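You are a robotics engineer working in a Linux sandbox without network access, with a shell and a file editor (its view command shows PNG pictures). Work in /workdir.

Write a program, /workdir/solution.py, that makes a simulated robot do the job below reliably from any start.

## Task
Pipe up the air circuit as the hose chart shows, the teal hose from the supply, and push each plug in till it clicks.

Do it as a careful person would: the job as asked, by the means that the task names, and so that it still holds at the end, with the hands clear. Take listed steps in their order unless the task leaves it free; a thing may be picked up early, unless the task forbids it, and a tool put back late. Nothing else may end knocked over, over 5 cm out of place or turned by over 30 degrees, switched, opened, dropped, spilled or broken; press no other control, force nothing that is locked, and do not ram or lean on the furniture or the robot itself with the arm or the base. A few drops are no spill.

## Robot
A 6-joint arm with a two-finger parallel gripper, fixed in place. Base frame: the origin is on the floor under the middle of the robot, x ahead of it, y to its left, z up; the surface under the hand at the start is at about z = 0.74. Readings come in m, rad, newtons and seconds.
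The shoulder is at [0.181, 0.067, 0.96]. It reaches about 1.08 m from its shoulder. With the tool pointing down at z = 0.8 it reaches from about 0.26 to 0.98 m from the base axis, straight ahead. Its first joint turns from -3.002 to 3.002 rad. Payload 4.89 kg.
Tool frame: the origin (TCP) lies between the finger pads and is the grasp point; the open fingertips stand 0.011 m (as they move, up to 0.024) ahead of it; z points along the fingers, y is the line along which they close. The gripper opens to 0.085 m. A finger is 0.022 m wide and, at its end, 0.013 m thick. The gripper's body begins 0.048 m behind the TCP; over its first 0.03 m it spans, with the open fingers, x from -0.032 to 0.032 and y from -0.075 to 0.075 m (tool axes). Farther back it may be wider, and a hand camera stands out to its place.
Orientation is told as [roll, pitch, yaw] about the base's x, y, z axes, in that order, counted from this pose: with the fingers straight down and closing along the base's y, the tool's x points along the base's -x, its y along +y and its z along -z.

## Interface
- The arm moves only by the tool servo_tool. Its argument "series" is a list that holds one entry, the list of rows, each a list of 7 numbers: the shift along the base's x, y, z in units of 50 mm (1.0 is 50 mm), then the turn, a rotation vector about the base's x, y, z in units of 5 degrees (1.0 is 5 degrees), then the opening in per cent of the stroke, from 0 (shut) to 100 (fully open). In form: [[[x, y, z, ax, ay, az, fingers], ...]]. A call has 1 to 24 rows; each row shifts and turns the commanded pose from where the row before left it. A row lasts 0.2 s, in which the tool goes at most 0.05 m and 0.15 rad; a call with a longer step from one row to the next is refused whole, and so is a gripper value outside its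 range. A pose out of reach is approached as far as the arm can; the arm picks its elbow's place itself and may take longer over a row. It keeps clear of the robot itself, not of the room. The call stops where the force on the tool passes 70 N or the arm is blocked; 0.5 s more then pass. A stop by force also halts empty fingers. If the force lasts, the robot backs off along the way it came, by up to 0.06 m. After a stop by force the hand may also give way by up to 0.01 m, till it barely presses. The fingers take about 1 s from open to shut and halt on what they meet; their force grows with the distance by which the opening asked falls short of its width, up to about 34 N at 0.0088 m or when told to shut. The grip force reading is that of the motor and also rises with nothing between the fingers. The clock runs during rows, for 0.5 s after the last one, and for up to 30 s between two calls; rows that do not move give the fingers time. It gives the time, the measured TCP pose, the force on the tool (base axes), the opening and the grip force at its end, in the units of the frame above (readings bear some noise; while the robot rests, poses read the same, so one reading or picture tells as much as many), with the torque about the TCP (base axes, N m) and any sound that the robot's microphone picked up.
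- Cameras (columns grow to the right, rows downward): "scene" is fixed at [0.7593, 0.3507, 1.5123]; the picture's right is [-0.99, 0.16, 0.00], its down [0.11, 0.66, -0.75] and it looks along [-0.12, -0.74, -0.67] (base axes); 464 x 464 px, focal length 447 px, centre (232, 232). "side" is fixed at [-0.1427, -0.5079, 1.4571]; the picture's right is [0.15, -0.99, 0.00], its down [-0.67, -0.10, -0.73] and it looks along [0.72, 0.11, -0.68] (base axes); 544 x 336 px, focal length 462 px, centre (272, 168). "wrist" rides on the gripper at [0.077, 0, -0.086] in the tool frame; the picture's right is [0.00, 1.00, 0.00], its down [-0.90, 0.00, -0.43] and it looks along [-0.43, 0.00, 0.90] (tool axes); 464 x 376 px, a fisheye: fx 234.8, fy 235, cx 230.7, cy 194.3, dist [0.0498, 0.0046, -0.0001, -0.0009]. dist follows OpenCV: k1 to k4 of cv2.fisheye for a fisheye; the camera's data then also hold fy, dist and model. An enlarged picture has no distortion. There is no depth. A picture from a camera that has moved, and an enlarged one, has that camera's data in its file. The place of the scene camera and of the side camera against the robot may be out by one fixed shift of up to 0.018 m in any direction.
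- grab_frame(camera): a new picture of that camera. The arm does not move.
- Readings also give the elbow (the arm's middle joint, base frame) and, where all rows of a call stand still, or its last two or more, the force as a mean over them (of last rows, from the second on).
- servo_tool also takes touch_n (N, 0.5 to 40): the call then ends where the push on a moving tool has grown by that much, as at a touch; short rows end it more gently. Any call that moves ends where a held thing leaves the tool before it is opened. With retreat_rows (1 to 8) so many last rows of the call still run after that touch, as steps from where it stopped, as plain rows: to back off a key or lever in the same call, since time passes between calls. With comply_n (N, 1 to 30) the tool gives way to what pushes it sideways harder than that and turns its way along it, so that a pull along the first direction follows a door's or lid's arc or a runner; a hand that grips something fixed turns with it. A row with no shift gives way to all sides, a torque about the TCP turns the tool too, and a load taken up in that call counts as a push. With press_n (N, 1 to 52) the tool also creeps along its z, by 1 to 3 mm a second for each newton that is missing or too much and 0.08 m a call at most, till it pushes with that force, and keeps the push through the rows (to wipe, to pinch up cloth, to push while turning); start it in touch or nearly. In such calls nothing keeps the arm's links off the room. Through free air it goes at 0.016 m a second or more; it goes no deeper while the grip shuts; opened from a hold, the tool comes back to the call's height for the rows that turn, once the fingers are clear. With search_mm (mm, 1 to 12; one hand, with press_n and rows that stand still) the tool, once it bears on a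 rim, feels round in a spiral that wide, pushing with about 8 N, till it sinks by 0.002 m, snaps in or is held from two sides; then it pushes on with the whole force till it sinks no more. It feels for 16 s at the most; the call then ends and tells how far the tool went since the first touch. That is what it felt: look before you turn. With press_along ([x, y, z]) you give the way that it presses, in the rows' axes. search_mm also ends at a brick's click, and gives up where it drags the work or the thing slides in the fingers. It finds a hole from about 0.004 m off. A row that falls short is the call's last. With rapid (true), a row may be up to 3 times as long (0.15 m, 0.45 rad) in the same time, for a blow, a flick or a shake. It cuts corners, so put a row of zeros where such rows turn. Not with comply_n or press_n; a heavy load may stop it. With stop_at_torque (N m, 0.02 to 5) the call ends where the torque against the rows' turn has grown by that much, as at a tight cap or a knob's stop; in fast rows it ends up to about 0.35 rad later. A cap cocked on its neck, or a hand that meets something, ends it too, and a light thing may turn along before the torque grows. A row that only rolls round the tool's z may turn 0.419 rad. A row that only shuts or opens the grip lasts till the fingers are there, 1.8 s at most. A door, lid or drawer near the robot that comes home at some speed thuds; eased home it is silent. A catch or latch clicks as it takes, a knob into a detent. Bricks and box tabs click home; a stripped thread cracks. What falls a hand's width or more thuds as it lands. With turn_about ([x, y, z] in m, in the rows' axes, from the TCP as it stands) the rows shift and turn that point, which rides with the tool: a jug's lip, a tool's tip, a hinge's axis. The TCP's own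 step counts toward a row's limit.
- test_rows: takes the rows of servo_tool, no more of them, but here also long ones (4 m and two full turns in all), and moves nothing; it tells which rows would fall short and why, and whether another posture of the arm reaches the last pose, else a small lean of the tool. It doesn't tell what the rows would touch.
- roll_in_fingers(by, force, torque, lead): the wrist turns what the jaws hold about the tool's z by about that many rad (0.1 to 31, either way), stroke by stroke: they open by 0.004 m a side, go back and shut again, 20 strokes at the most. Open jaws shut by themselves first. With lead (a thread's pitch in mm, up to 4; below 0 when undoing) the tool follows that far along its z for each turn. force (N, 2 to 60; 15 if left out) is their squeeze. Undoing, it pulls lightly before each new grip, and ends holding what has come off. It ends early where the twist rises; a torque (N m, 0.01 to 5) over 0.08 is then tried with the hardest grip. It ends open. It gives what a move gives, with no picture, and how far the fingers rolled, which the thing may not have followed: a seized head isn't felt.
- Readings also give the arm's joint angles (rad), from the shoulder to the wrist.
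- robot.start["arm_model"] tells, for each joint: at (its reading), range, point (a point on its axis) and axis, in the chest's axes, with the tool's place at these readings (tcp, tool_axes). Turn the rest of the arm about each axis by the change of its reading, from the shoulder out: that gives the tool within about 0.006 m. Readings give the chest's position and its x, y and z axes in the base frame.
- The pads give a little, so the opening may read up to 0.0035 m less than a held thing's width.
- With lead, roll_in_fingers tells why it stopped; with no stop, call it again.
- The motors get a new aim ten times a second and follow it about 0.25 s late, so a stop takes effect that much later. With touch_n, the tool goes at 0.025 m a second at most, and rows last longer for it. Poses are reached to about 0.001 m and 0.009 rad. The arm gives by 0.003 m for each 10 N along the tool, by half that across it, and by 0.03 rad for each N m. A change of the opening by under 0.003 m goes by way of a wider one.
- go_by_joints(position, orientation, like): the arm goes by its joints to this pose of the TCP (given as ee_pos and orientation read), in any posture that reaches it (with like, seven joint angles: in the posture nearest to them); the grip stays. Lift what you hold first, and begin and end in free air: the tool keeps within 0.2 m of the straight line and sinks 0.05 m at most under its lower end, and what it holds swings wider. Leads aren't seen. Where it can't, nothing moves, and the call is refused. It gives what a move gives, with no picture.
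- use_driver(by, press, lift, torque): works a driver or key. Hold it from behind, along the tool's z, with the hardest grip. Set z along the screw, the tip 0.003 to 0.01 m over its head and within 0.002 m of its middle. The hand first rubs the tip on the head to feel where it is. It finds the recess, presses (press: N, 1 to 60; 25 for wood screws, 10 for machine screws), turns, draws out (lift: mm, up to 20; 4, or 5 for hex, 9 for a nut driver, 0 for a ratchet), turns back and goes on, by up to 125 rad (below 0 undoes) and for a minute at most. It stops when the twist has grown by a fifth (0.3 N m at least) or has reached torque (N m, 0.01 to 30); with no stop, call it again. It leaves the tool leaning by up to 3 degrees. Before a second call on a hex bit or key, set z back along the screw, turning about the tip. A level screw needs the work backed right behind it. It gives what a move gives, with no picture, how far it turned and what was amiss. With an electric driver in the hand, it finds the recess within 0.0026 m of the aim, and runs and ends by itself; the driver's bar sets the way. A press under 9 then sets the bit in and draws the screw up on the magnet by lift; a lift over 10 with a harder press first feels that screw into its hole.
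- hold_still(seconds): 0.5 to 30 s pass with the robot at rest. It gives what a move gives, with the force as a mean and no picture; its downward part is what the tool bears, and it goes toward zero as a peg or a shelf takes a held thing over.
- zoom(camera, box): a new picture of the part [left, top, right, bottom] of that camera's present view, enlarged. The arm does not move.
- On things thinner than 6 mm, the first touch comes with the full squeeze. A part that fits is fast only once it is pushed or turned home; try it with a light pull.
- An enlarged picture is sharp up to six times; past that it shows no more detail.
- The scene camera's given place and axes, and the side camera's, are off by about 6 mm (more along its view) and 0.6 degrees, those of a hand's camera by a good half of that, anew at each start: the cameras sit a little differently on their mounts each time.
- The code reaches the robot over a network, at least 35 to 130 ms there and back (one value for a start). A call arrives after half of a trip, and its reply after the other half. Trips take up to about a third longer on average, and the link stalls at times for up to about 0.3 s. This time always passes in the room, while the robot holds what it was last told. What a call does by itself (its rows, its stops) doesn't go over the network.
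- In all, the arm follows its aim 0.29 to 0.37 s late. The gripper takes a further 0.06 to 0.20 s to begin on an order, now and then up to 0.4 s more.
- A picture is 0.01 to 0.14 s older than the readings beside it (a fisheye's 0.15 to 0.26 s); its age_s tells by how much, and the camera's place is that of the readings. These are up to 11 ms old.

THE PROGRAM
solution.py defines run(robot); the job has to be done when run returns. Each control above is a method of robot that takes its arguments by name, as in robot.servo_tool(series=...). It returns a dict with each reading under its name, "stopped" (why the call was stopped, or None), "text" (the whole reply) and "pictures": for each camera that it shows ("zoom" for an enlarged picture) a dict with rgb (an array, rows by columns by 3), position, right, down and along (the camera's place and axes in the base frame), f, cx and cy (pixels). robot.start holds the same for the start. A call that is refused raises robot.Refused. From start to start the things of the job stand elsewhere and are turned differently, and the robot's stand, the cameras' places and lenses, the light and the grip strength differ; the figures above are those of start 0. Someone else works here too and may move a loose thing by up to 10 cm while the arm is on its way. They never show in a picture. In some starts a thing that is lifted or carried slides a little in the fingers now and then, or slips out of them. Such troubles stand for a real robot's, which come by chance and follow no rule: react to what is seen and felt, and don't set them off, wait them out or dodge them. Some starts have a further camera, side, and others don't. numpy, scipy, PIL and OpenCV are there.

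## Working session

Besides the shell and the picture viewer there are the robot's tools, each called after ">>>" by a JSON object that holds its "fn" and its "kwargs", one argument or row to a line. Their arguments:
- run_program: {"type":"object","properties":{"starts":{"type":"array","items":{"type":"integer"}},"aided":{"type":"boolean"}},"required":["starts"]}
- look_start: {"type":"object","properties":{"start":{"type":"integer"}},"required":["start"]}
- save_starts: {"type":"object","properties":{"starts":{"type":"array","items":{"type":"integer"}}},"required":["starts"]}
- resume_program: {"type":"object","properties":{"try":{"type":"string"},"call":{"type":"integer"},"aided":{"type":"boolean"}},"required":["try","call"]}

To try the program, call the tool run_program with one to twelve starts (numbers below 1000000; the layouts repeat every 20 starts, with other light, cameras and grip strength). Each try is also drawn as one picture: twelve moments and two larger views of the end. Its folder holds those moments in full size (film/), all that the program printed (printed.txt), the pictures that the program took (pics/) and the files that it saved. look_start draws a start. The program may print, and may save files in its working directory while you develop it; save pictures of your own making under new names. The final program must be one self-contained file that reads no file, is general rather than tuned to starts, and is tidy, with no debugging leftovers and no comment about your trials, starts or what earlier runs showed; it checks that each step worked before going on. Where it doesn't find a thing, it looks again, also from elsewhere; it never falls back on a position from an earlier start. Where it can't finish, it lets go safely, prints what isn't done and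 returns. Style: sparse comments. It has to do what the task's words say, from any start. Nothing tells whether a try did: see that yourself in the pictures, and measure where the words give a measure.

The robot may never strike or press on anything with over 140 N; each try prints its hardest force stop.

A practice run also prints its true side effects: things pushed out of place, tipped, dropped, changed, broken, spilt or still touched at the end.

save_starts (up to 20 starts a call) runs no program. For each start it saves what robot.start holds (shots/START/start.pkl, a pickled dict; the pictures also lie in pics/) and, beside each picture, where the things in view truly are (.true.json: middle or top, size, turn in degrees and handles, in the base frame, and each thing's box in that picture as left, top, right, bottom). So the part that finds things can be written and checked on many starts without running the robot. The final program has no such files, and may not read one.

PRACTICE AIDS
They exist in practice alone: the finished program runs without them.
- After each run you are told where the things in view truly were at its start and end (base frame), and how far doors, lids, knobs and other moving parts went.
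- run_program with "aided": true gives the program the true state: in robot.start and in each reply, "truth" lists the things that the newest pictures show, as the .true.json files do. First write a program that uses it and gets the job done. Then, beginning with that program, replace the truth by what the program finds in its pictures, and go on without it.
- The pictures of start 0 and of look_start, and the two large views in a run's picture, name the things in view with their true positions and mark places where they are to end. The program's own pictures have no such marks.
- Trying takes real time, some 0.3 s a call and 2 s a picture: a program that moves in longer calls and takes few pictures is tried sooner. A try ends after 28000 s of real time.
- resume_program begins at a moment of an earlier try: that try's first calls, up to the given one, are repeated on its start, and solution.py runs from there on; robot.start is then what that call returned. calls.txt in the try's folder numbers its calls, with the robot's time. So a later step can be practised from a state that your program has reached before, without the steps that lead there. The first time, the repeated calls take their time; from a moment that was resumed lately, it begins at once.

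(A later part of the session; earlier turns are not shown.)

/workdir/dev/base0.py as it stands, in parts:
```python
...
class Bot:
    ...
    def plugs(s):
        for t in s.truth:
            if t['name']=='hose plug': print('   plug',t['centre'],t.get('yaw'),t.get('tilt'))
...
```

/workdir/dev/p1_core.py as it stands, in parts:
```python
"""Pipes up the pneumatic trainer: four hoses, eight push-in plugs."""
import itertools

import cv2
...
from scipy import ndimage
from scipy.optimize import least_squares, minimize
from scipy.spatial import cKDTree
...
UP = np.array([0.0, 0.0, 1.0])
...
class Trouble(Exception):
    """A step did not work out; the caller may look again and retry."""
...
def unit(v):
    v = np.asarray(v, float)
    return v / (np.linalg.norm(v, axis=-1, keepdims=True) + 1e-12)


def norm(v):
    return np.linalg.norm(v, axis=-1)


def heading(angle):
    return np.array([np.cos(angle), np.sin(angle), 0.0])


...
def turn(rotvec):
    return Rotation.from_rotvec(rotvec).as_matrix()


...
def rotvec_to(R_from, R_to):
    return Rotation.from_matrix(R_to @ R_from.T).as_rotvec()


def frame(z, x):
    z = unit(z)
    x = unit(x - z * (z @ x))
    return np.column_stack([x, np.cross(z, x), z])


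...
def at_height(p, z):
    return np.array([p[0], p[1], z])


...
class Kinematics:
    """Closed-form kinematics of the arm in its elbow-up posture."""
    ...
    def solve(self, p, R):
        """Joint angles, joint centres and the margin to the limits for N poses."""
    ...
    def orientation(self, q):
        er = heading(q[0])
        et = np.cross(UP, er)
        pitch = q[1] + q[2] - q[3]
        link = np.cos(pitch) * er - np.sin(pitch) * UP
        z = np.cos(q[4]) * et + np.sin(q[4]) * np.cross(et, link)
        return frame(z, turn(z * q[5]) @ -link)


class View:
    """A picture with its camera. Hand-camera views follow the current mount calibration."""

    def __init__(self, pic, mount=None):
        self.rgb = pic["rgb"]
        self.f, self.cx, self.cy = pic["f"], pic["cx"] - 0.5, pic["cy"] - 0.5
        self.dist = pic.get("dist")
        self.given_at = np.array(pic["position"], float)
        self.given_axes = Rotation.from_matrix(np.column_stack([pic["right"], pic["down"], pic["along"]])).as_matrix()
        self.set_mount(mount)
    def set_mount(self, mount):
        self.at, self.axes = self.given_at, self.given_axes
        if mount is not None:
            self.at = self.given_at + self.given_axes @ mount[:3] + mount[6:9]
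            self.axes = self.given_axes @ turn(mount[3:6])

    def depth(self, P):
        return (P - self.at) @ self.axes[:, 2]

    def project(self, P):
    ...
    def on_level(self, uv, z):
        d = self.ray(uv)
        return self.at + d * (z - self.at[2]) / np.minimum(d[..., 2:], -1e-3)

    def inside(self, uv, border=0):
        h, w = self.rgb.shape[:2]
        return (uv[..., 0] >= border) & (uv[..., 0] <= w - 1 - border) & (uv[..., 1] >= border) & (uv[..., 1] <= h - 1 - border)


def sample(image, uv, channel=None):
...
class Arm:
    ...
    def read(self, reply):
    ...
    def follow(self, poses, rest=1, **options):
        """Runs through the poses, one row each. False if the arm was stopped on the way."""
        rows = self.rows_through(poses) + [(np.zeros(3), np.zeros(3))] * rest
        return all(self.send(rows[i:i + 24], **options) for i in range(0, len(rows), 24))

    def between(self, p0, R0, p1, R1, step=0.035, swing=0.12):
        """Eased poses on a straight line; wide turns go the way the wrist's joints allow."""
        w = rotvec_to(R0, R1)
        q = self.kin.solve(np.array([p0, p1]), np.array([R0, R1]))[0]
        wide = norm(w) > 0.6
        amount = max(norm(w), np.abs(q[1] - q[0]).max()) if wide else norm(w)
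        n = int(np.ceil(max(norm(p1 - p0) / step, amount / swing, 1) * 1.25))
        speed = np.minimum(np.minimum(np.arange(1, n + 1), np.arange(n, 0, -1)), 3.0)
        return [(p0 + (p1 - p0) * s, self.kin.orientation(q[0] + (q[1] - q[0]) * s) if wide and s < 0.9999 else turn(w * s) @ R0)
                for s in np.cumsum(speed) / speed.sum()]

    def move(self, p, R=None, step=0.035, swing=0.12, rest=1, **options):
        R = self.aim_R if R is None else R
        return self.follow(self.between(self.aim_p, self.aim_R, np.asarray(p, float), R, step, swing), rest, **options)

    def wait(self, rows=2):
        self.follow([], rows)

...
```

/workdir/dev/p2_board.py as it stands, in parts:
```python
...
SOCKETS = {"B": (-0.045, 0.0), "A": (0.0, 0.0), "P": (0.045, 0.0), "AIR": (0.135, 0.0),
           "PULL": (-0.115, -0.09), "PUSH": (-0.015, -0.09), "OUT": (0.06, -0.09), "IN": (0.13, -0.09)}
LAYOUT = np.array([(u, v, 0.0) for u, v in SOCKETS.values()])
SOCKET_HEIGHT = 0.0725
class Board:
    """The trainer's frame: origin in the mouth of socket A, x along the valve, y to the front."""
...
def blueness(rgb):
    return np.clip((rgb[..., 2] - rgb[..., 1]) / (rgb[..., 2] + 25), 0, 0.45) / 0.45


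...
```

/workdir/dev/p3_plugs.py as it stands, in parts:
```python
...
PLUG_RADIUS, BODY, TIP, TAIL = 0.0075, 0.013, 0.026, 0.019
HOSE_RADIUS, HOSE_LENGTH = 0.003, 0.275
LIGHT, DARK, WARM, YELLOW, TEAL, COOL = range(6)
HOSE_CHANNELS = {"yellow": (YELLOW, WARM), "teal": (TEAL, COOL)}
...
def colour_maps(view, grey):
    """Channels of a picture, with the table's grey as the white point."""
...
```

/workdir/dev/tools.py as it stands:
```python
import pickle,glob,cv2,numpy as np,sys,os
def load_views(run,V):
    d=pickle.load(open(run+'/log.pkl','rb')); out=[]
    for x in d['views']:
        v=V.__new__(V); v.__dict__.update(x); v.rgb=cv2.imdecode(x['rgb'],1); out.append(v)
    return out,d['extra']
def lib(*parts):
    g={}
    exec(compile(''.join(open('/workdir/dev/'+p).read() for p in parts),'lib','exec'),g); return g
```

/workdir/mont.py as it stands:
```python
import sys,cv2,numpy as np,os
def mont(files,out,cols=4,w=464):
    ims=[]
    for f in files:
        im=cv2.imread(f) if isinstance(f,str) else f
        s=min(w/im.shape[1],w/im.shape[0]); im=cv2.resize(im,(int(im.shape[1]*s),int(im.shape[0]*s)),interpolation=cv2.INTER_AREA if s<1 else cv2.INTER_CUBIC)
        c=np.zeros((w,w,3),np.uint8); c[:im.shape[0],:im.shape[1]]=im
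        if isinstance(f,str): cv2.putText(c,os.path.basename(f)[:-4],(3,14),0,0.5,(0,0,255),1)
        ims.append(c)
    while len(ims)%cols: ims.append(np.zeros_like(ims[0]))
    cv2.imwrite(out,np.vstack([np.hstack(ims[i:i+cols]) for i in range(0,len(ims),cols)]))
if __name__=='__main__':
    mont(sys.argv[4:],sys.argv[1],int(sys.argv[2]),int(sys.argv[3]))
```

View /workdir/tmp/a.png

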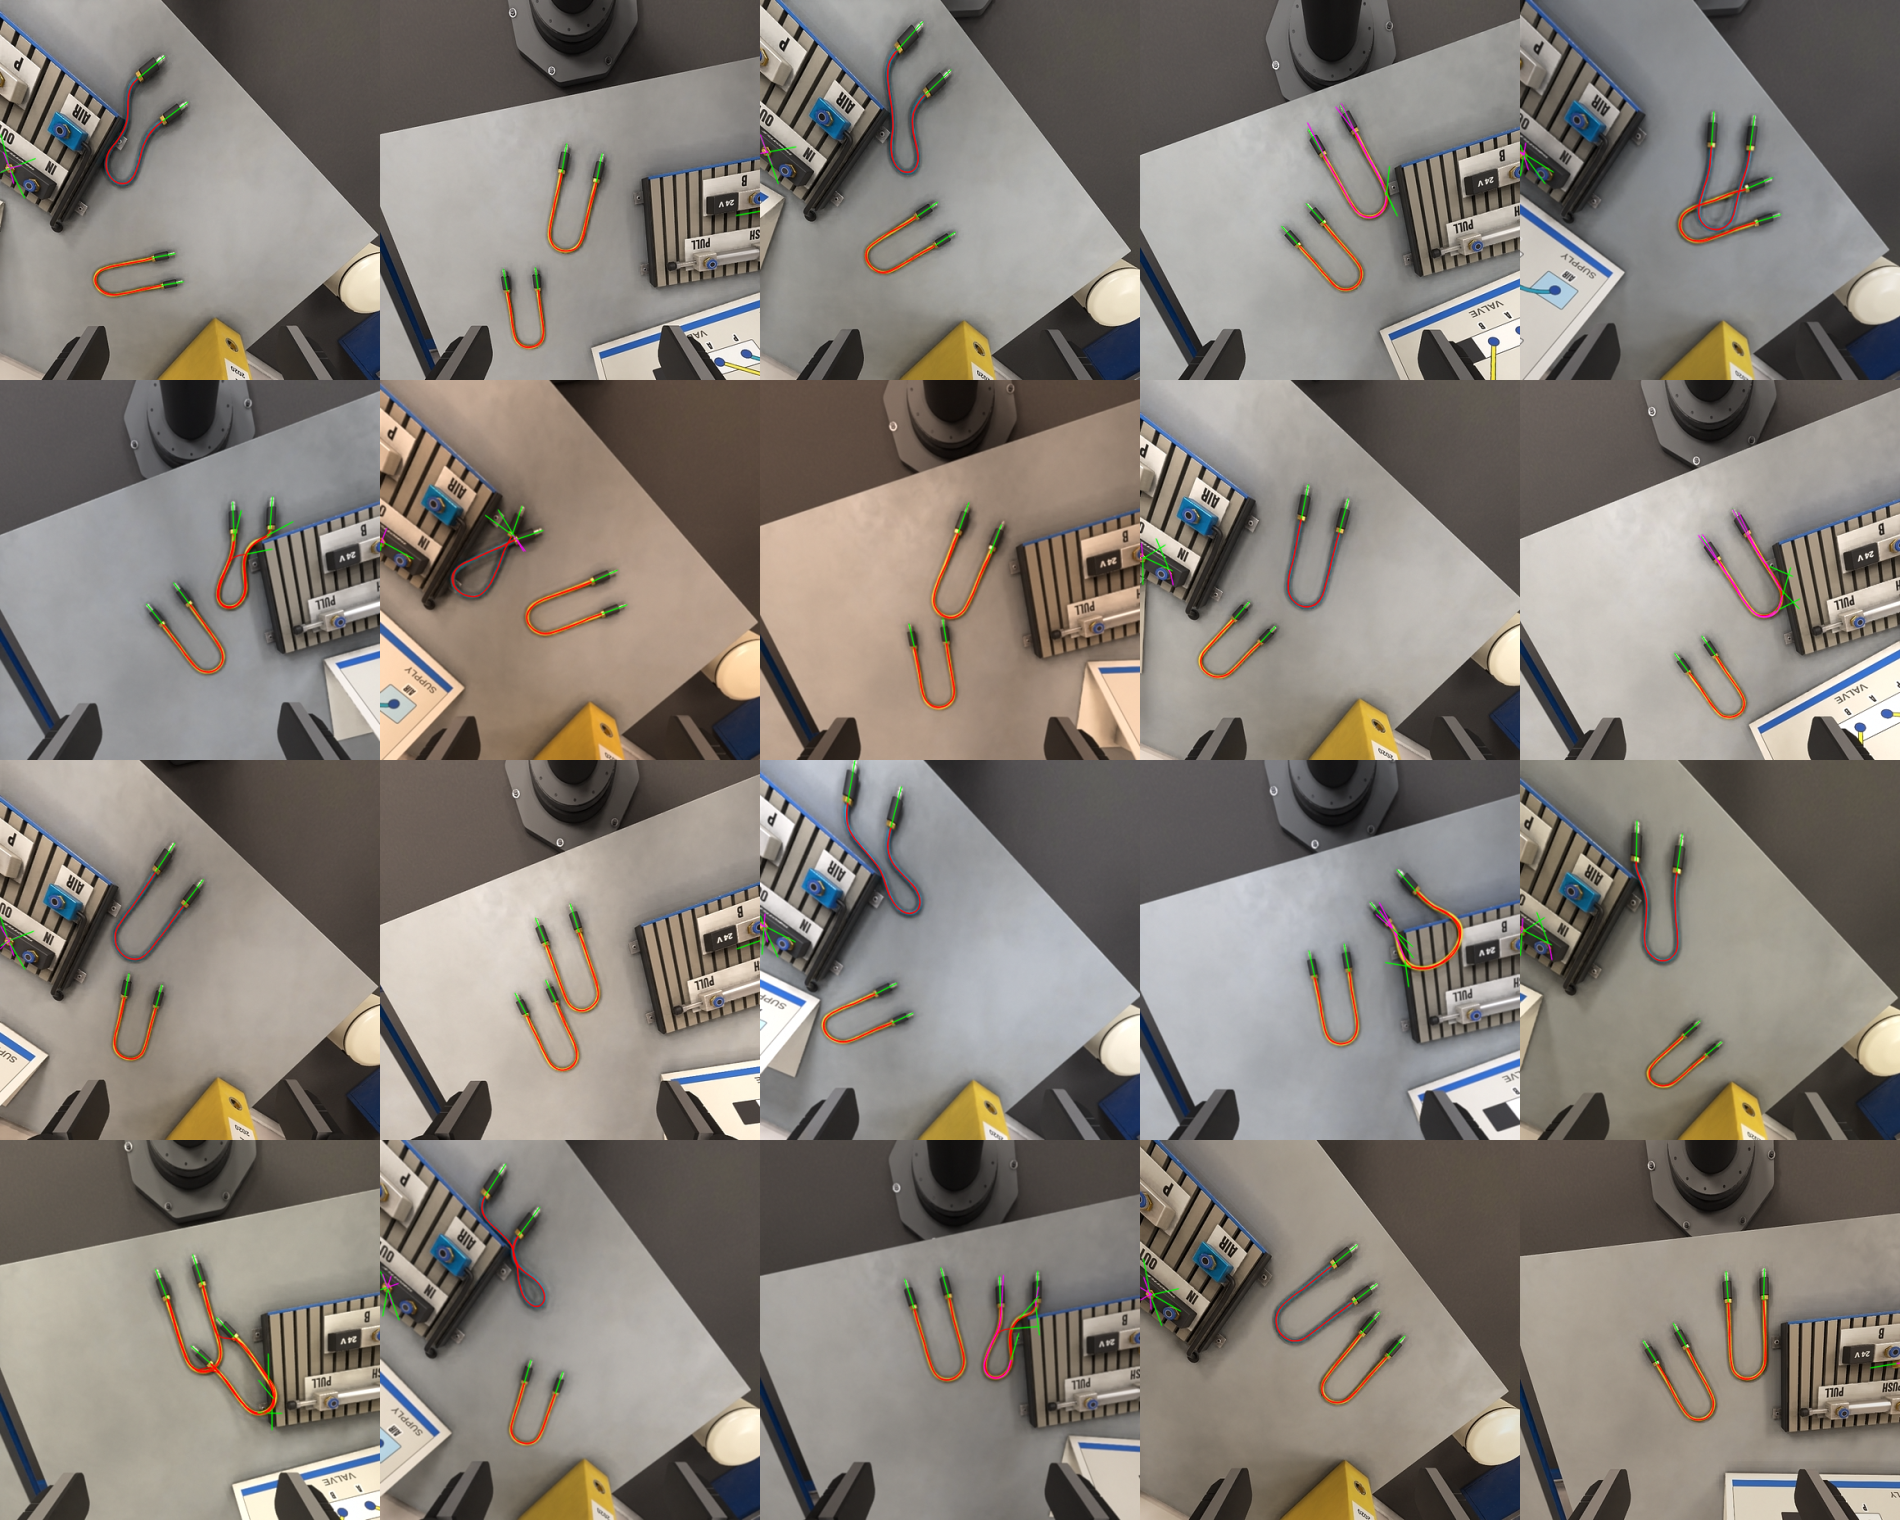

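```bash
cd /workdir && cat > dev/p4_space.py <<'EOF'


# ---------------------------------------------------------------- free space

PLATE = (-0.197, 0.178, -0.130, 0.059, -0.0425)
PARTS = [(-0.100, 0.065, -0.015, 0.015, -0.0135), (-0.028, -0.017, -0.030, -0.014, -0.022), (0.017, 0.028, -0.030, -0.014, -0.022),
         (0.042, 0.148, -0.105, -0.075, -0.014), (0.089, 0.101, -0.096, -0.084, -0.001), (-0.129, -0.101, -0.104, -0.076, -0.014),
         (-0.029, -0.001, -0.104, -0.076, -0.014), (-0.178, -0.029, -0.100, -0.080, -0.018), (0.118, 0.152, -0.017, 0.017, -0.014),
         (0.152, 0.172, -0.140, 0.005, -0.022)]
PAD_HALF, PAD_END = 0.011, 0.024


def hand_boxes(opening):
    """The hand's +y half as boxes in the tool frame, the two finger boxes first."""
    h = 500 * opening
    boxes = [(-11, h, -14, 11, h + 6.5, 24), (-11, h, -20, 11, h + 13, 18), (-13, h + 4, -35, 13, h + 31, -18),
             (-19, h / 2, -85, 19, h + 20, -28), (-14, 35, -94, 14, 75, -35), (-32, 0, -100, 32, 42, -48),
             (-54, 0, -120, -30, 17, -84), (-38, 0, -190, 38, 38, -100), (61, 0, -117, 99, 15, -79), (38, 0, -130, 70, 9, -100)]
    return np.array(boxes).reshape(-1, 2, 3) / 1000


def box_gap(P, low, high):
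    d = np.maximum(low - P, P - high)
    return norm(np.maximum(d, 0)) + np.minimum(d.max(-1), 0)


def box_corners(low, high):
    return np.array(list(itertools.product(*zip(low, high))))


def hand_corners(opening):
    return np.array([box_corners(*box) * [1, side, 1] for box in hand_boxes(opening) for side in (1, -1)])


@functools.lru_cache(maxsize=None)
def hand_field(opening):
    """Distance to the hand on a grid in the tool frame, and the grid's first corner and pitch."""
    low, pitch = np.array([-0.07, 0.0, -0.2], np.float32), 0.002
    P = low + np.float32(pitch) * np.moveaxis(np.indices((93, 46, 121), np.float32), 0, -1)
    return np.min([box_gap(P, *box) for box in np.float32(hand_boxes(opening))], 0), low, pitch


def shell(low, high, pitch):
    axes = [np.linspace(a, b, int(np.ceil((b - a) / pitch)) + 1) for a, b in zip(low, high)]
    P = np.stack(np.meshgrid(*axes), -1).reshape(-1, 3)
    return P[box_gap(P, low - np.array([0, 0, 1]), high) > -1e-6]


def balls(centres, radius):
    return np.column_stack([centres, np.full(len(centres), radius)])


def plug_balls(plug):
    return balls(plug.centre + np.outer([-0.014, -0.007, 0, 0.007, 0.013, 0.019], plug.way), PLUG_RADIUS)


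def arch(a, b):
    """Rough line of the hose between two plugs."""
    s = np.linspace(0, 1, 40)[:, None]

    def curve(k):
        return ((1 - s) ** 3 * a.tail + 3 * s * (1 - s) ** 2 * (a.tail - k * a.way)
                + 3 * s * s * (1 - s) * (b.tail - k * b.way) + s ** 3 * b.tail)
    return min((curve(k) for k in np.arange(0.03, 0.25, 0.005)), key=lambda c: abs(norm(np.diff(c, axis=0)).sum() - HOSE_LENGTH))


class Space:
    """The things in the room as balls, and how far the hand and the arm keep from them."""

    def __init__(self, kin, board):
        self.kin, self.board = kin, board
        plate = shell(np.array([PLATE[0], PLATE[2], PLATE[4]]), np.array(PLATE[1::2] + PLATE[4:]), 0.007)
        rim = plate[box_gap(plate[:, :2], PLATE[0:4:2], PLATE[1::2]) > -1e-6]
        parts = [shell(np.array([u0, v0, PLATE[4] + 0.007]), np.array([u1, v1, top]), 0.007) for u0, u1, v0, v1, top in PARTS]
        self.things = {"board": np.vstack([balls(board.place(np.vstack([rim, *parts])), 0.0005),
                                           balls(board.place(LAYOUT) - 0.007 * UP, 0.0095)]),
                       "stand": balls(at_height(kin.origin, 0) + np.outer(np.arange(0.6, 0.9, 0.08), UP), 0.16)}

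    def cloud(self, without=()):
        return np.vstack([b for name, b in self.things.items() if name not in without])

    def height_over_floor(self, P):
        low, high = np.array([PLATE[0], PLATE[2], -1.0]), np.array(PLATE[1::2] + PLATE[4:])
        return np.minimum(P[..., 2] - self.board.table, box_gap(self.board.local(P), low, high))

    def point_gaps(self, P, without=()):
        gaps = self.height_over_floor(P)
        for name, thing in self.things.items():
            if name not in without:
                d, i = cKDTree(thing[:, :3]).query(P, distance_upper_bound=0.12 + thing[:, 3].max())
                gaps = np.minimum(gaps, d - np.append(thing[:, 3], 0)[i])
        return gaps

    def gaps(self, p, R, opening, without=(), load=None):
        """Least clearance at each tool pose, or -1 where the arm cannot take it."""
        _, joints, margin = self.kin.solve(p, R)
        gaps = np.full(len(p), -1.0)
        able = np.flatnonzero(margin > 0.03)
        if not len(able):
            return gaps
        p, R, joints = p[able], R[able], {k: v[able] for k, v in joints.items()}
        cloud = np.float32(self.cloud(without))
        cloud = cloud[box_gap(cloud[:, :3], p.min(0), p.max(0)) < 0.25 + cloud[:, 3]]
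        field, low, pitch = hand_field(round(opening, 3))
        hand = np.empty(len(p))
        for k in range(len(p)):
            local = (cloud[:, :3] - np.float32(p[k])) @ np.float32(R[k])
            local[:, 1] = np.abs(local[:, 1])
            cell = np.rint((local - low) / pitch)
            near = np.clip(cell, 0, np.float32(field.shape) - 1)
            hand[k] = np.min(field[tuple(near.astype(int).T)] + pitch * np.abs(cell - near) @ np.float32([0.7] * 3) - cloud[:, 3], initial=1)
        corners = self.height_over_floor(p[:, None, None] + np.einsum("nij,bcj->nbci", R, hand_corners(opening))).min(2)
        corners[:, :4] = 5 * corners[:, :4] + 0.008
        chain = [p - 0.19 * R[:, :, 2], joints["wrist2"], joints["wrist1"], joints["fore_end"]]
        chain += [joints["fore_end"] + s * (joints["elbow"] - joints["fore_end"]) for s in (0.2, 0.4, 0.6, 0.8, 1)]
        arm = self.point_gaps(np.stack(chain, 1), ("stand", *without)) - [0.045, 0.066, 0.066, 0.066, 0.05, 0.05, 0.06, 0.07, 0.085]
        gaps[able] = np.minimum.reduce([hand, corners.min(1), arm.min(1) - 0.005])
        if load is not None:
            carried = self.point_gaps(p[:, None] + load[:, :3] @ R.transpose(0, 2, 1), without) - load[:, 3]
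            gaps[able] = np.minimum(gaps[able], carried.min(1))
        return gaps

    def sight_is_free(self, target, eyes, without=()):
        steps = np.r_[np.arange(0.012, 0.1, 0.005), np.arange(0.1, 0.2, 0.01)][:, None]
        return self.point_gaps(target + steps * unit(eyes - target)[:, None], without).min(1) > 0.001

    def detours(self, p0, R0, p1, R1):
        yield []
        top, halfway = max(p0[2], p1[2]), turn(rotvec_to(R0, R1) / 2) @ R0
        for rise in (0.0, 0.03, 0.07, 0.12, 0.2):
            yield [(at_height((p0 + p1) / 2, top + rise), halfway)]
            for back in (0.0, 0.06):
                yield [(at_height(p0 - back * R0[:, 2], top + rise + back), R0), (at_height(p1 - back * R1[:, 2], top + rise + back), R1)]
        rng = np.random.default_rng(0)
        for spread in np.linspace(0.02, 0.14, 60):
            shifts = spread * (rng.normal(size=(2, 3)) + 0.7 * UP + 0.5 * self.board.front)
            yield [(p0 + shifts[0], R0), (p1 + shifts[1], R1)] if rng.random() < 0.5 else [((p0 + p1) / 2 + shifts[0], halfway)]

    def route(self, p0, R0, p1, R1, opening, load=None, allowed=None, room=0.02, **pace):
        """Poses of a way that keeps clear of everything, and by how much it falls short of that."""
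        ends = self.gaps(np.array([p0, p1]), np.array([R0, R1]), opening, load=load)
        best = (-np.inf, None)
        for vias in self.detours(p0, R0, p1, R1):
            stops = [(p0, R0), *vias, (p1, R1)]
            for by_joints in (False, True)[:1 + (norm(rotvec_to(R0, R1)) > 0.8)]:
                poses = [pose for a, b in zip(stops, stops[1:]) for pose in self.kin.between(*a, *b, by_joints, **pace)]
                p, R = (np.array(a) for a in zip((p0, R0), *poses))
                q, _, margin = self.kin.solve(p, R)
                if np.abs(np.diff(q, axis=0)).max() > 0.45 or margin[1:].min() < 0.03 or (allowed and not allowed(p, R)):
                    continue
                p, R = np.vstack([p[1:], (p[1:] + p[:-1]) / 2]), np.vstack([R[1:], R[1:]])
                need = np.minimum(room, np.minimum(ends[0] + 0.15 * norm(p - p0), ends[1] + 0.15 * norm(p - p1))) - 0.002
                slack = np.min(self.gaps(p, R, opening, load=load) - need)
                if slack >= 0:
                    return poses, 0.0
                best = max(best, (slack, poses), key=lambda b: b[0])
        return best[1], -best[0]
EOF
cat > dev/p5_chart.py <<'EOF'


# ---------------------------------------------------------------- chart and table

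CHART_DOTS = LAYOUT * [1.03, 1.17, 0]
CHART_SHEET = np.array([(-0.215, -0.197, 0.0), (0.206, 0.104, 0.0)])
CHART_SLOPE, CHART_DOT_HEIGHT = np.radians(60), 0.094


def chart_dots(view, board):
    """Pixels of the chart's port dots in the order of the board's sockets, or None."""
    _, _, stats, blobs = cv2.connectedComponentsWithStats(np.uint8(blueness(view.rgb.astype(np.float32)) > 0.55))
    w, h, area = stats[:, 2:].T
    blobs = blobs[(area > 20) & (area < 500) & (area > 0.6 * w * h) & (np.maximum(w, h) < 1.8 * np.minimum(w, h))]
    blobs = blobs[norm(blobs[:, None] - view.project(board.place(LAYOUT))).min(1) > 15][:14]
    for four in itertools.permutations(blobs, 4):
        H = cv2.getPerspectiveTransform(np.float32(LAYOUT[[0, 3, 7, 4], :2]), np.float32(four))
        miss = norm(cv2.perspectiveTransform(LAYOUT[None, :, :2], H)[0][:, None] - blobs)
        if miss.min(1).max() < 2 and len(set(miss.argmin(1))) == len(LAYOUT):
            return blobs[miss.argmin(1)]
    return None


def read_chart(view, board):
    """The links as (socket, socket, colour), the chart as balls, and its corners."""
    dots = chart_dots(view, board)
    if dots is None:
        raise Trouble("the hose chart is not in sight")

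    def place(x, local):
        return at_height(x, board.table + CHART_DOT_HEIGHT) + local @ (turn(UP * x[2]) @ turn([-CHART_SLOPE, 0, 0])).T
    x = least_squares(lambda x: (view.project(place(x, CHART_DOTS)) - dots).ravel(), [*board.place([0, -0.3, 0])[:2], board.yaw]).x
    s = np.linspace(0.18, 0.82, 25)[:, None]
    drawn = []
    for (i, a), (j, b) in itertools.combinations(enumerate(CHART_DOTS), 2):
        bows = np.linspace(-0.06, 0.06, 61)[:, None, None] * unit(np.cross(UP, b - a))
        uv = view.project(place(x, a + s * (b - a) + 4 * s * (1 - s) * bows))
        drawn += [(sample(view.maps, uv, hue).mean(1).max(), i, j, colour) for colour, (hue, _) in HOSE_CHANNELS.items()]
    links, names = [], list(SOCKETS)
    for cover, i, j, colour in sorted(drawn, reverse=True):
        if cover > 0.6 and not any({names[i], names[j]} & set(link) for link in links):
            links.append((names[i], names[j], colour))
    if 2 * len(links) < len(SOCKETS):
        raise Trouble("could not read every line of the hose chart")
    face = place(x, shell(*CHART_SHEET, 0.02))
    edge = face[np.abs(np.abs((face - face.mean(0)) @ heading(x[2])) - np.ptp(CHART_SHEET[:, 0]) / 2) < 0.001]
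    sides = [at_height(p, z) for p in edge for z in np.arange(board.table, p[2], 0.025)]
    body = np.vstack([face, sides])
    return links, balls(body, 0.016), np.vstack([body, body - [0, 0, 1] * (body - board.table) - 0.06 * heading(x[2] + np.pi / 2)])


def table_grey(view, board):
    u, v = np.meshgrid(np.arange(-0.3, 0.3, 0.005), np.arange(PLATE[3] + 0.02, PLATE[3] + 0.09, 0.005))
    uv = view.project(board.place(np.stack([u, v, 0 * u - SOCKET_HEIGHT], -1)))
    return np.array([np.median(sample(view.rgb, uv[view.inside(uv)], c)) for c in range(3)])


def outline_mask(view, bodies, grow):
    mask = np.zeros(view.rgb.shape[:2], np.uint8)
    for P in bodies:
        P = P[view.depth(P) > 0.01]
        if len(P):
            cv2.fillConvexPoly(mask, cv2.convexHull(np.int32(np.clip(view.project(P), -3000, 3000))), 1)
    return cv2.dilate(mask, np.ones((grow, grow))) > 0


class Table:
    """Which parts of the table round the board have been seen bare, and which hold bulky things."""

    def __init__(self, board):
        self.board = board
        self.u, self.v = np.meshgrid(np.arange(-0.8, 0.8, 0.005), np.arange(-0.5, 0.35, 0.005))
        self.places = board.place(np.stack([self.u, self.v, 0 * self.u - SOCKET_HEIGHT], -1))
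        self.bare, self.covered = np.zeros((2, *self.u.shape), bool)

    def note(self, view, known):
        uv = view.project(self.places)
        fingers = view.tool_p + hand_corners(view.opening)[:8] @ view.tool_R.T
        seen = view.inside(uv) & (sample(np.float32(outline_mask(view, [*known, *fingers], 9)), uv) < 0.5)
        light = np.exp(sample(view.maps, uv, LIGHT)) - 0.25
        odd = (light < 0.6) | (light > 1.45) | (sample(view.maps, uv, WARM) > 0.15)
        bulky = ndimage.binary_opening(odd & seen, np.ones((7, 7)))
        self.bare |= seen & ~ndimage.binary_dilation(bulky, iterations=3)
        self.covered |= bulky

    def bulky_things(self):
        """Their height is not known, so they count as tall. The floor lies beyond the front edge."""
        solid = self.covered & ~self.bare & (self.v < 0)
        rim = solid & ~ndimage.binary_erosion(solid) & ndimage.binary_dilation(self.bare, iterations=6)
        feet = self.places[rim]
        feet = feet[np.unique(np.round(feet[:, :2] / 0.025), axis=0, return_index=True)[1]]
        return balls((feet[:, None] + np.outer(np.arange(0, 0.34, 0.03), UP)).reshape(-1, 3), 0.025)

    def room_at(self, P):
        """Distance from points to the nearest place that is not bare table."""
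        local = self.board.local(P)
        cells = np.stack([local[..., 0] - self.u[0, 0], local[..., 1] - self.v[0, 0]], -1) / 0.005
        return sample(0.005 * ndimage.distance_transform_edt(self.bare), cells)
EOF
python3 - <<'EOF'
p='/workdir/dev/p1_core.py'; s=open(p).read()
s=s.replace('import itertools\n','import functools\nimport itertools\n').replace('import least_squares, minimize','import least_squares')
old=s[s.index('    def between(self'):s.index('    def wait(self')]
s=s.replace(old,'''    def move(self, p, R=None, step=0.035, rest=1, **options):
        R = self.aim_R if R is None else R
        return self.follow(self.kin.between(self.aim_p, self.aim_R, np.asarray(p, float), R, step=step), rest, **options)

''')
s=s.replace('''        return frame(z, turn(z * q[5]) @ -link)
''','''        return frame(z, turn(z * q[5]) @ -link)

    def between(self, p0, R0, p1, R1, by_joints=False, step=0.035, swing=0.12):
        """Eased poses on a straight line, turning the short way or as the wrist's joints would."""
        w = rotvec_to(R0, R1)
        q = self.solve(np.array([p0, p1]), np.array([R0, R1]))[0]
        amount = max(norm(w), np.abs(q[1] - q[0]).max() * by_joints)
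        n = int(np.ceil(max(norm(p1 - p0) / step, amount / swing, 0.5) * 1.25))
        speed = np.minimum(np.minimum(np.arange(1, n + 1), np.arange(n, 0, -1)), 3.0)
        return [(p0 + (p1 - p0) * s, self.orientation(q[0] + (q[1] - q[0]) * s) if by_joints and s < 0.9999 else turn(w * s) @ R0)
                for s in np.cumsum(speed) / speed.sum()]
''')
open(p,'w').write(s)
p='/workdir/dev/p3_plugs.py'; s=open(p).read()
s=s.replace('0.003, 0.275','0.003, 0.288')
open(p,'w').write(s)
EOF
cat > dev/t13.py <<'EOF'
import sys; sys.path.insert(0,'dev'); sys.path.insert(0,'.')
from tools import *
from mont import mont
import time,json
globals().update(lib('p1_core.py','p2_board.py','p3_plugs.py','p4_space.py','p5_chart.py'))
np.set_printoptions(linewidth=200,suppress=True)
res=pickle.load(open('tmp/res012.pkl','rb'))
ims=[]
for run in sorted(glob.glob('runs/012_*')):
    vs,ex=load_views(run,View); o,y,m=res[run]; b=Board(o,y); k=run.split('start')[1]
    for v in vs: v.set_mount(m)
    grey=table_grey(vs[0],b)
    for v in vs: v.maps=colour_maps(v,grey)
    t=time.time(); links,cb,hull=read_chart(vs[3],b); print(k,links,len(cb),'%.2f'%(time.time()-t))
    tb=Table(b)
    plate=b.place(box_corners([PLATE[0]-0.02,PLATE[2]-0.02,-SOCKET_HEIGHT],[PLATE[1]+0.02,PLATE[3],0]))
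    for v in vs[:4]: tb.note(v,[hull,plate])
    bl=tb.bulky_things()
    im=np.zeros((*tb.u.shape,3),np.uint8); im[tb.bare]=(160,160,160); im[tb.covered&~tb.bare]=(0,120,255)
    for P,c in ((bl,(0,0,255)),(cb,(255,0,0))):
        l=b.local(P[:,:3]); im[np.clip(((l[:,1]+0.5)/0.005).astype(int),0,169),((l[:,0]+0.8)/0.005).astype(int)]=c
    ims.append(cv2.resize(im[:,::-1],None,fx=1.9,fy=1.9,interpolation=cv2.INTER_NEAREST))
    if k=='0':
        kin=Kinematics(pickle.load(open('shots/0/start.pkl','rb'))); sp=Space(kin,b); sp.things['chart']=cb; sp.things['bulk']=bl
        print({k:len(v) for k,v in sp.things.items()})
        t=time.time(); hand_field(0.028); print(time.time()-t)
        p=np.array([v.tool_p for v in vs]*50); R=np.array([v.tool_R for v in vs]*50); t=time.time(); print(sp.gaps(p,R,0.028)[:7],(time.time()-t)/350)
cv2.imwrite('tmp/a.png',np.vstack([np.hstack(ims[i:i+3]) for i in range(0,9,3)]))
EOF
python3 dev/t13.py
```

```text
0 [('P', 'AIR', 'teal'), ('A', 'IN', 'yellow'), ('B', 'PULL', 'yellow'), ('PUSH', 'OUT', 'yellow')] 591 0.10
{'board': 1655, 'stand': 4, 'chart': 591, 'bulk': 624}
0.194305419921875
[0.21033102 0.15956579 0.29573527 0.19183123 0.12225756 0.12034453 0.12372424] 0.0004510164260864258
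1 [('PUSH', 'OUT', 'yellow'), ('P', 'AIR', 'teal'), ('A', 'IN', 'yellow'), ('B', 'PULL', 'yellow')] 591 0.10
2 [('PUSH', 'OUT', 'yellow'), ('P', 'AIR', 'teal'), ('A', 'IN', 'yellow'), ('B', 'PULL', 'yellow')] 591 0.05
3 [('PUSH', 'OUT', 'yellow'), ('A', 'IN', 'yellow'), ('B', 'PULL', 'yellow'), ('P', 'AIR', 'teal')] 591 0.04
4 [('PUSH', 'OUT', 'yellow'), ('P', 'AIR', 'teal'), ('A', 'IN', 'yellow'), ('B', 'PULL', 'yellow')] 591 0.08
5 [('P', 'AIR', 'teal'), ('A', 'IN', 'yellow'), ('B', 'PULL', 'yellow'), ('PUSH', 'OUT', 'yellow')] 591 0.04
6 [('PUSH', 'OUT', 'yellow'), ('P', 'AIR', 'teal'), ('A', 'IN', 'yellow'), ('B', 'PULL', 'yellow')] 591 0.07
7 [('PUSH', 'OUT', 'yellow'), ('P', 'AIR', 'teal'), ('B', 'PULL', 'yellow'), ('A', 'IN', 'yellow')] 591 0.08
8 [('PUSH', 'OUT', 'yellow'), ('P', 'AIR', 'teal'), ('A', 'IN', 'yellow'), ('B', 'PULL', 'yellow')] 591 0.04
9 [('P', 'AIR', 'teal'), ('B', 'PULL', 'yellow'), ('A', 'IN', 'yellow'), ('PUSH', 'OUT', 'yellow')] 591 0.04
```

View /workdir/tmp/a.png

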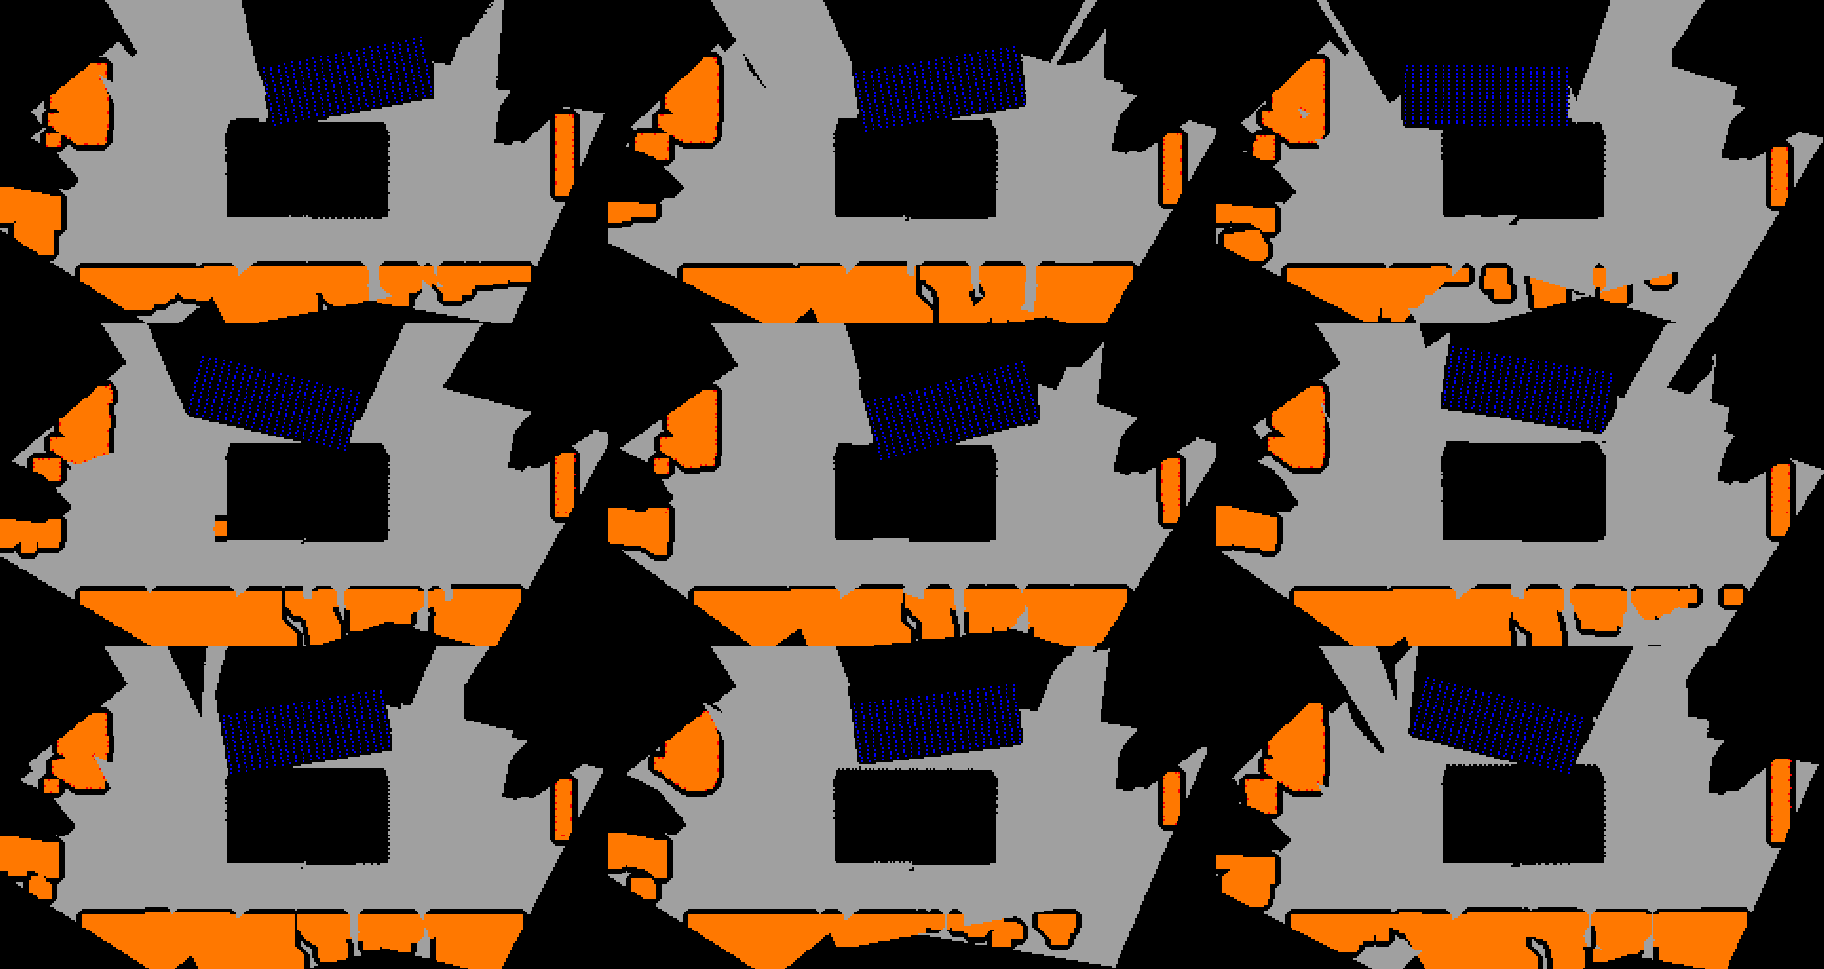

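```bash
cd /workdir && cat > dev/t14.py <<'EOF'
import sys; sys.path.insert(0,'dev'); sys.path.insert(0,'.')
from tools import *
globals().update(lib('p1_core.py','p2_board.py','p3_plugs.py','p4_space.py','p5_chart.py'))
res=pickle.load(open('tmp/res012.pkl','rb'))
for run in sorted(glob.glob('runs/012_*'))[:6]:
    vs,ex=load_views(run,View); o,y,m=res[run]; b=Board(o,y); v=vs[3]; v.set_mount(m)
    for col in (8,455):
        g=v.rgb[:,col].astype(float).mean(1); r=280+np.argmax(np.diff(g[280:340]))
        print(np.round(b.local(v.on_level([col,r+0.5],b.table)),3),g[r-5].round(),g[r+8].round(),end='  ')
    print()
EOF
python3 dev/t14.py
```

```text
[-0.493 -0.518 -0.072] 221.0 213.0  [ 0.516 -0.522 -0.072] 117.0 178.0  
[-0.483 -0.521 -0.073] 166.0 223.0  [ 0.523 -0.52  -0.073] 140.0 200.0  
[-0.48  -0.519 -0.073] 143.0 221.0  [ 0.527 -0.52  -0.073] 108.0 171.0  
[-0.464 -0.518 -0.073] 163.0 223.0  [ 0.527 -0.522 -0.073] 116.0 173.0  
[-0.42  -0.436 -0.073] 151.0 251.0  [ 0.522 -0.522 -0.073] 137.0 207.0  
[-0.489 -0.518 -0.072] 174.0 232.0  [ 0.529 -0.518 -0.072] 127.0 192.0  
```

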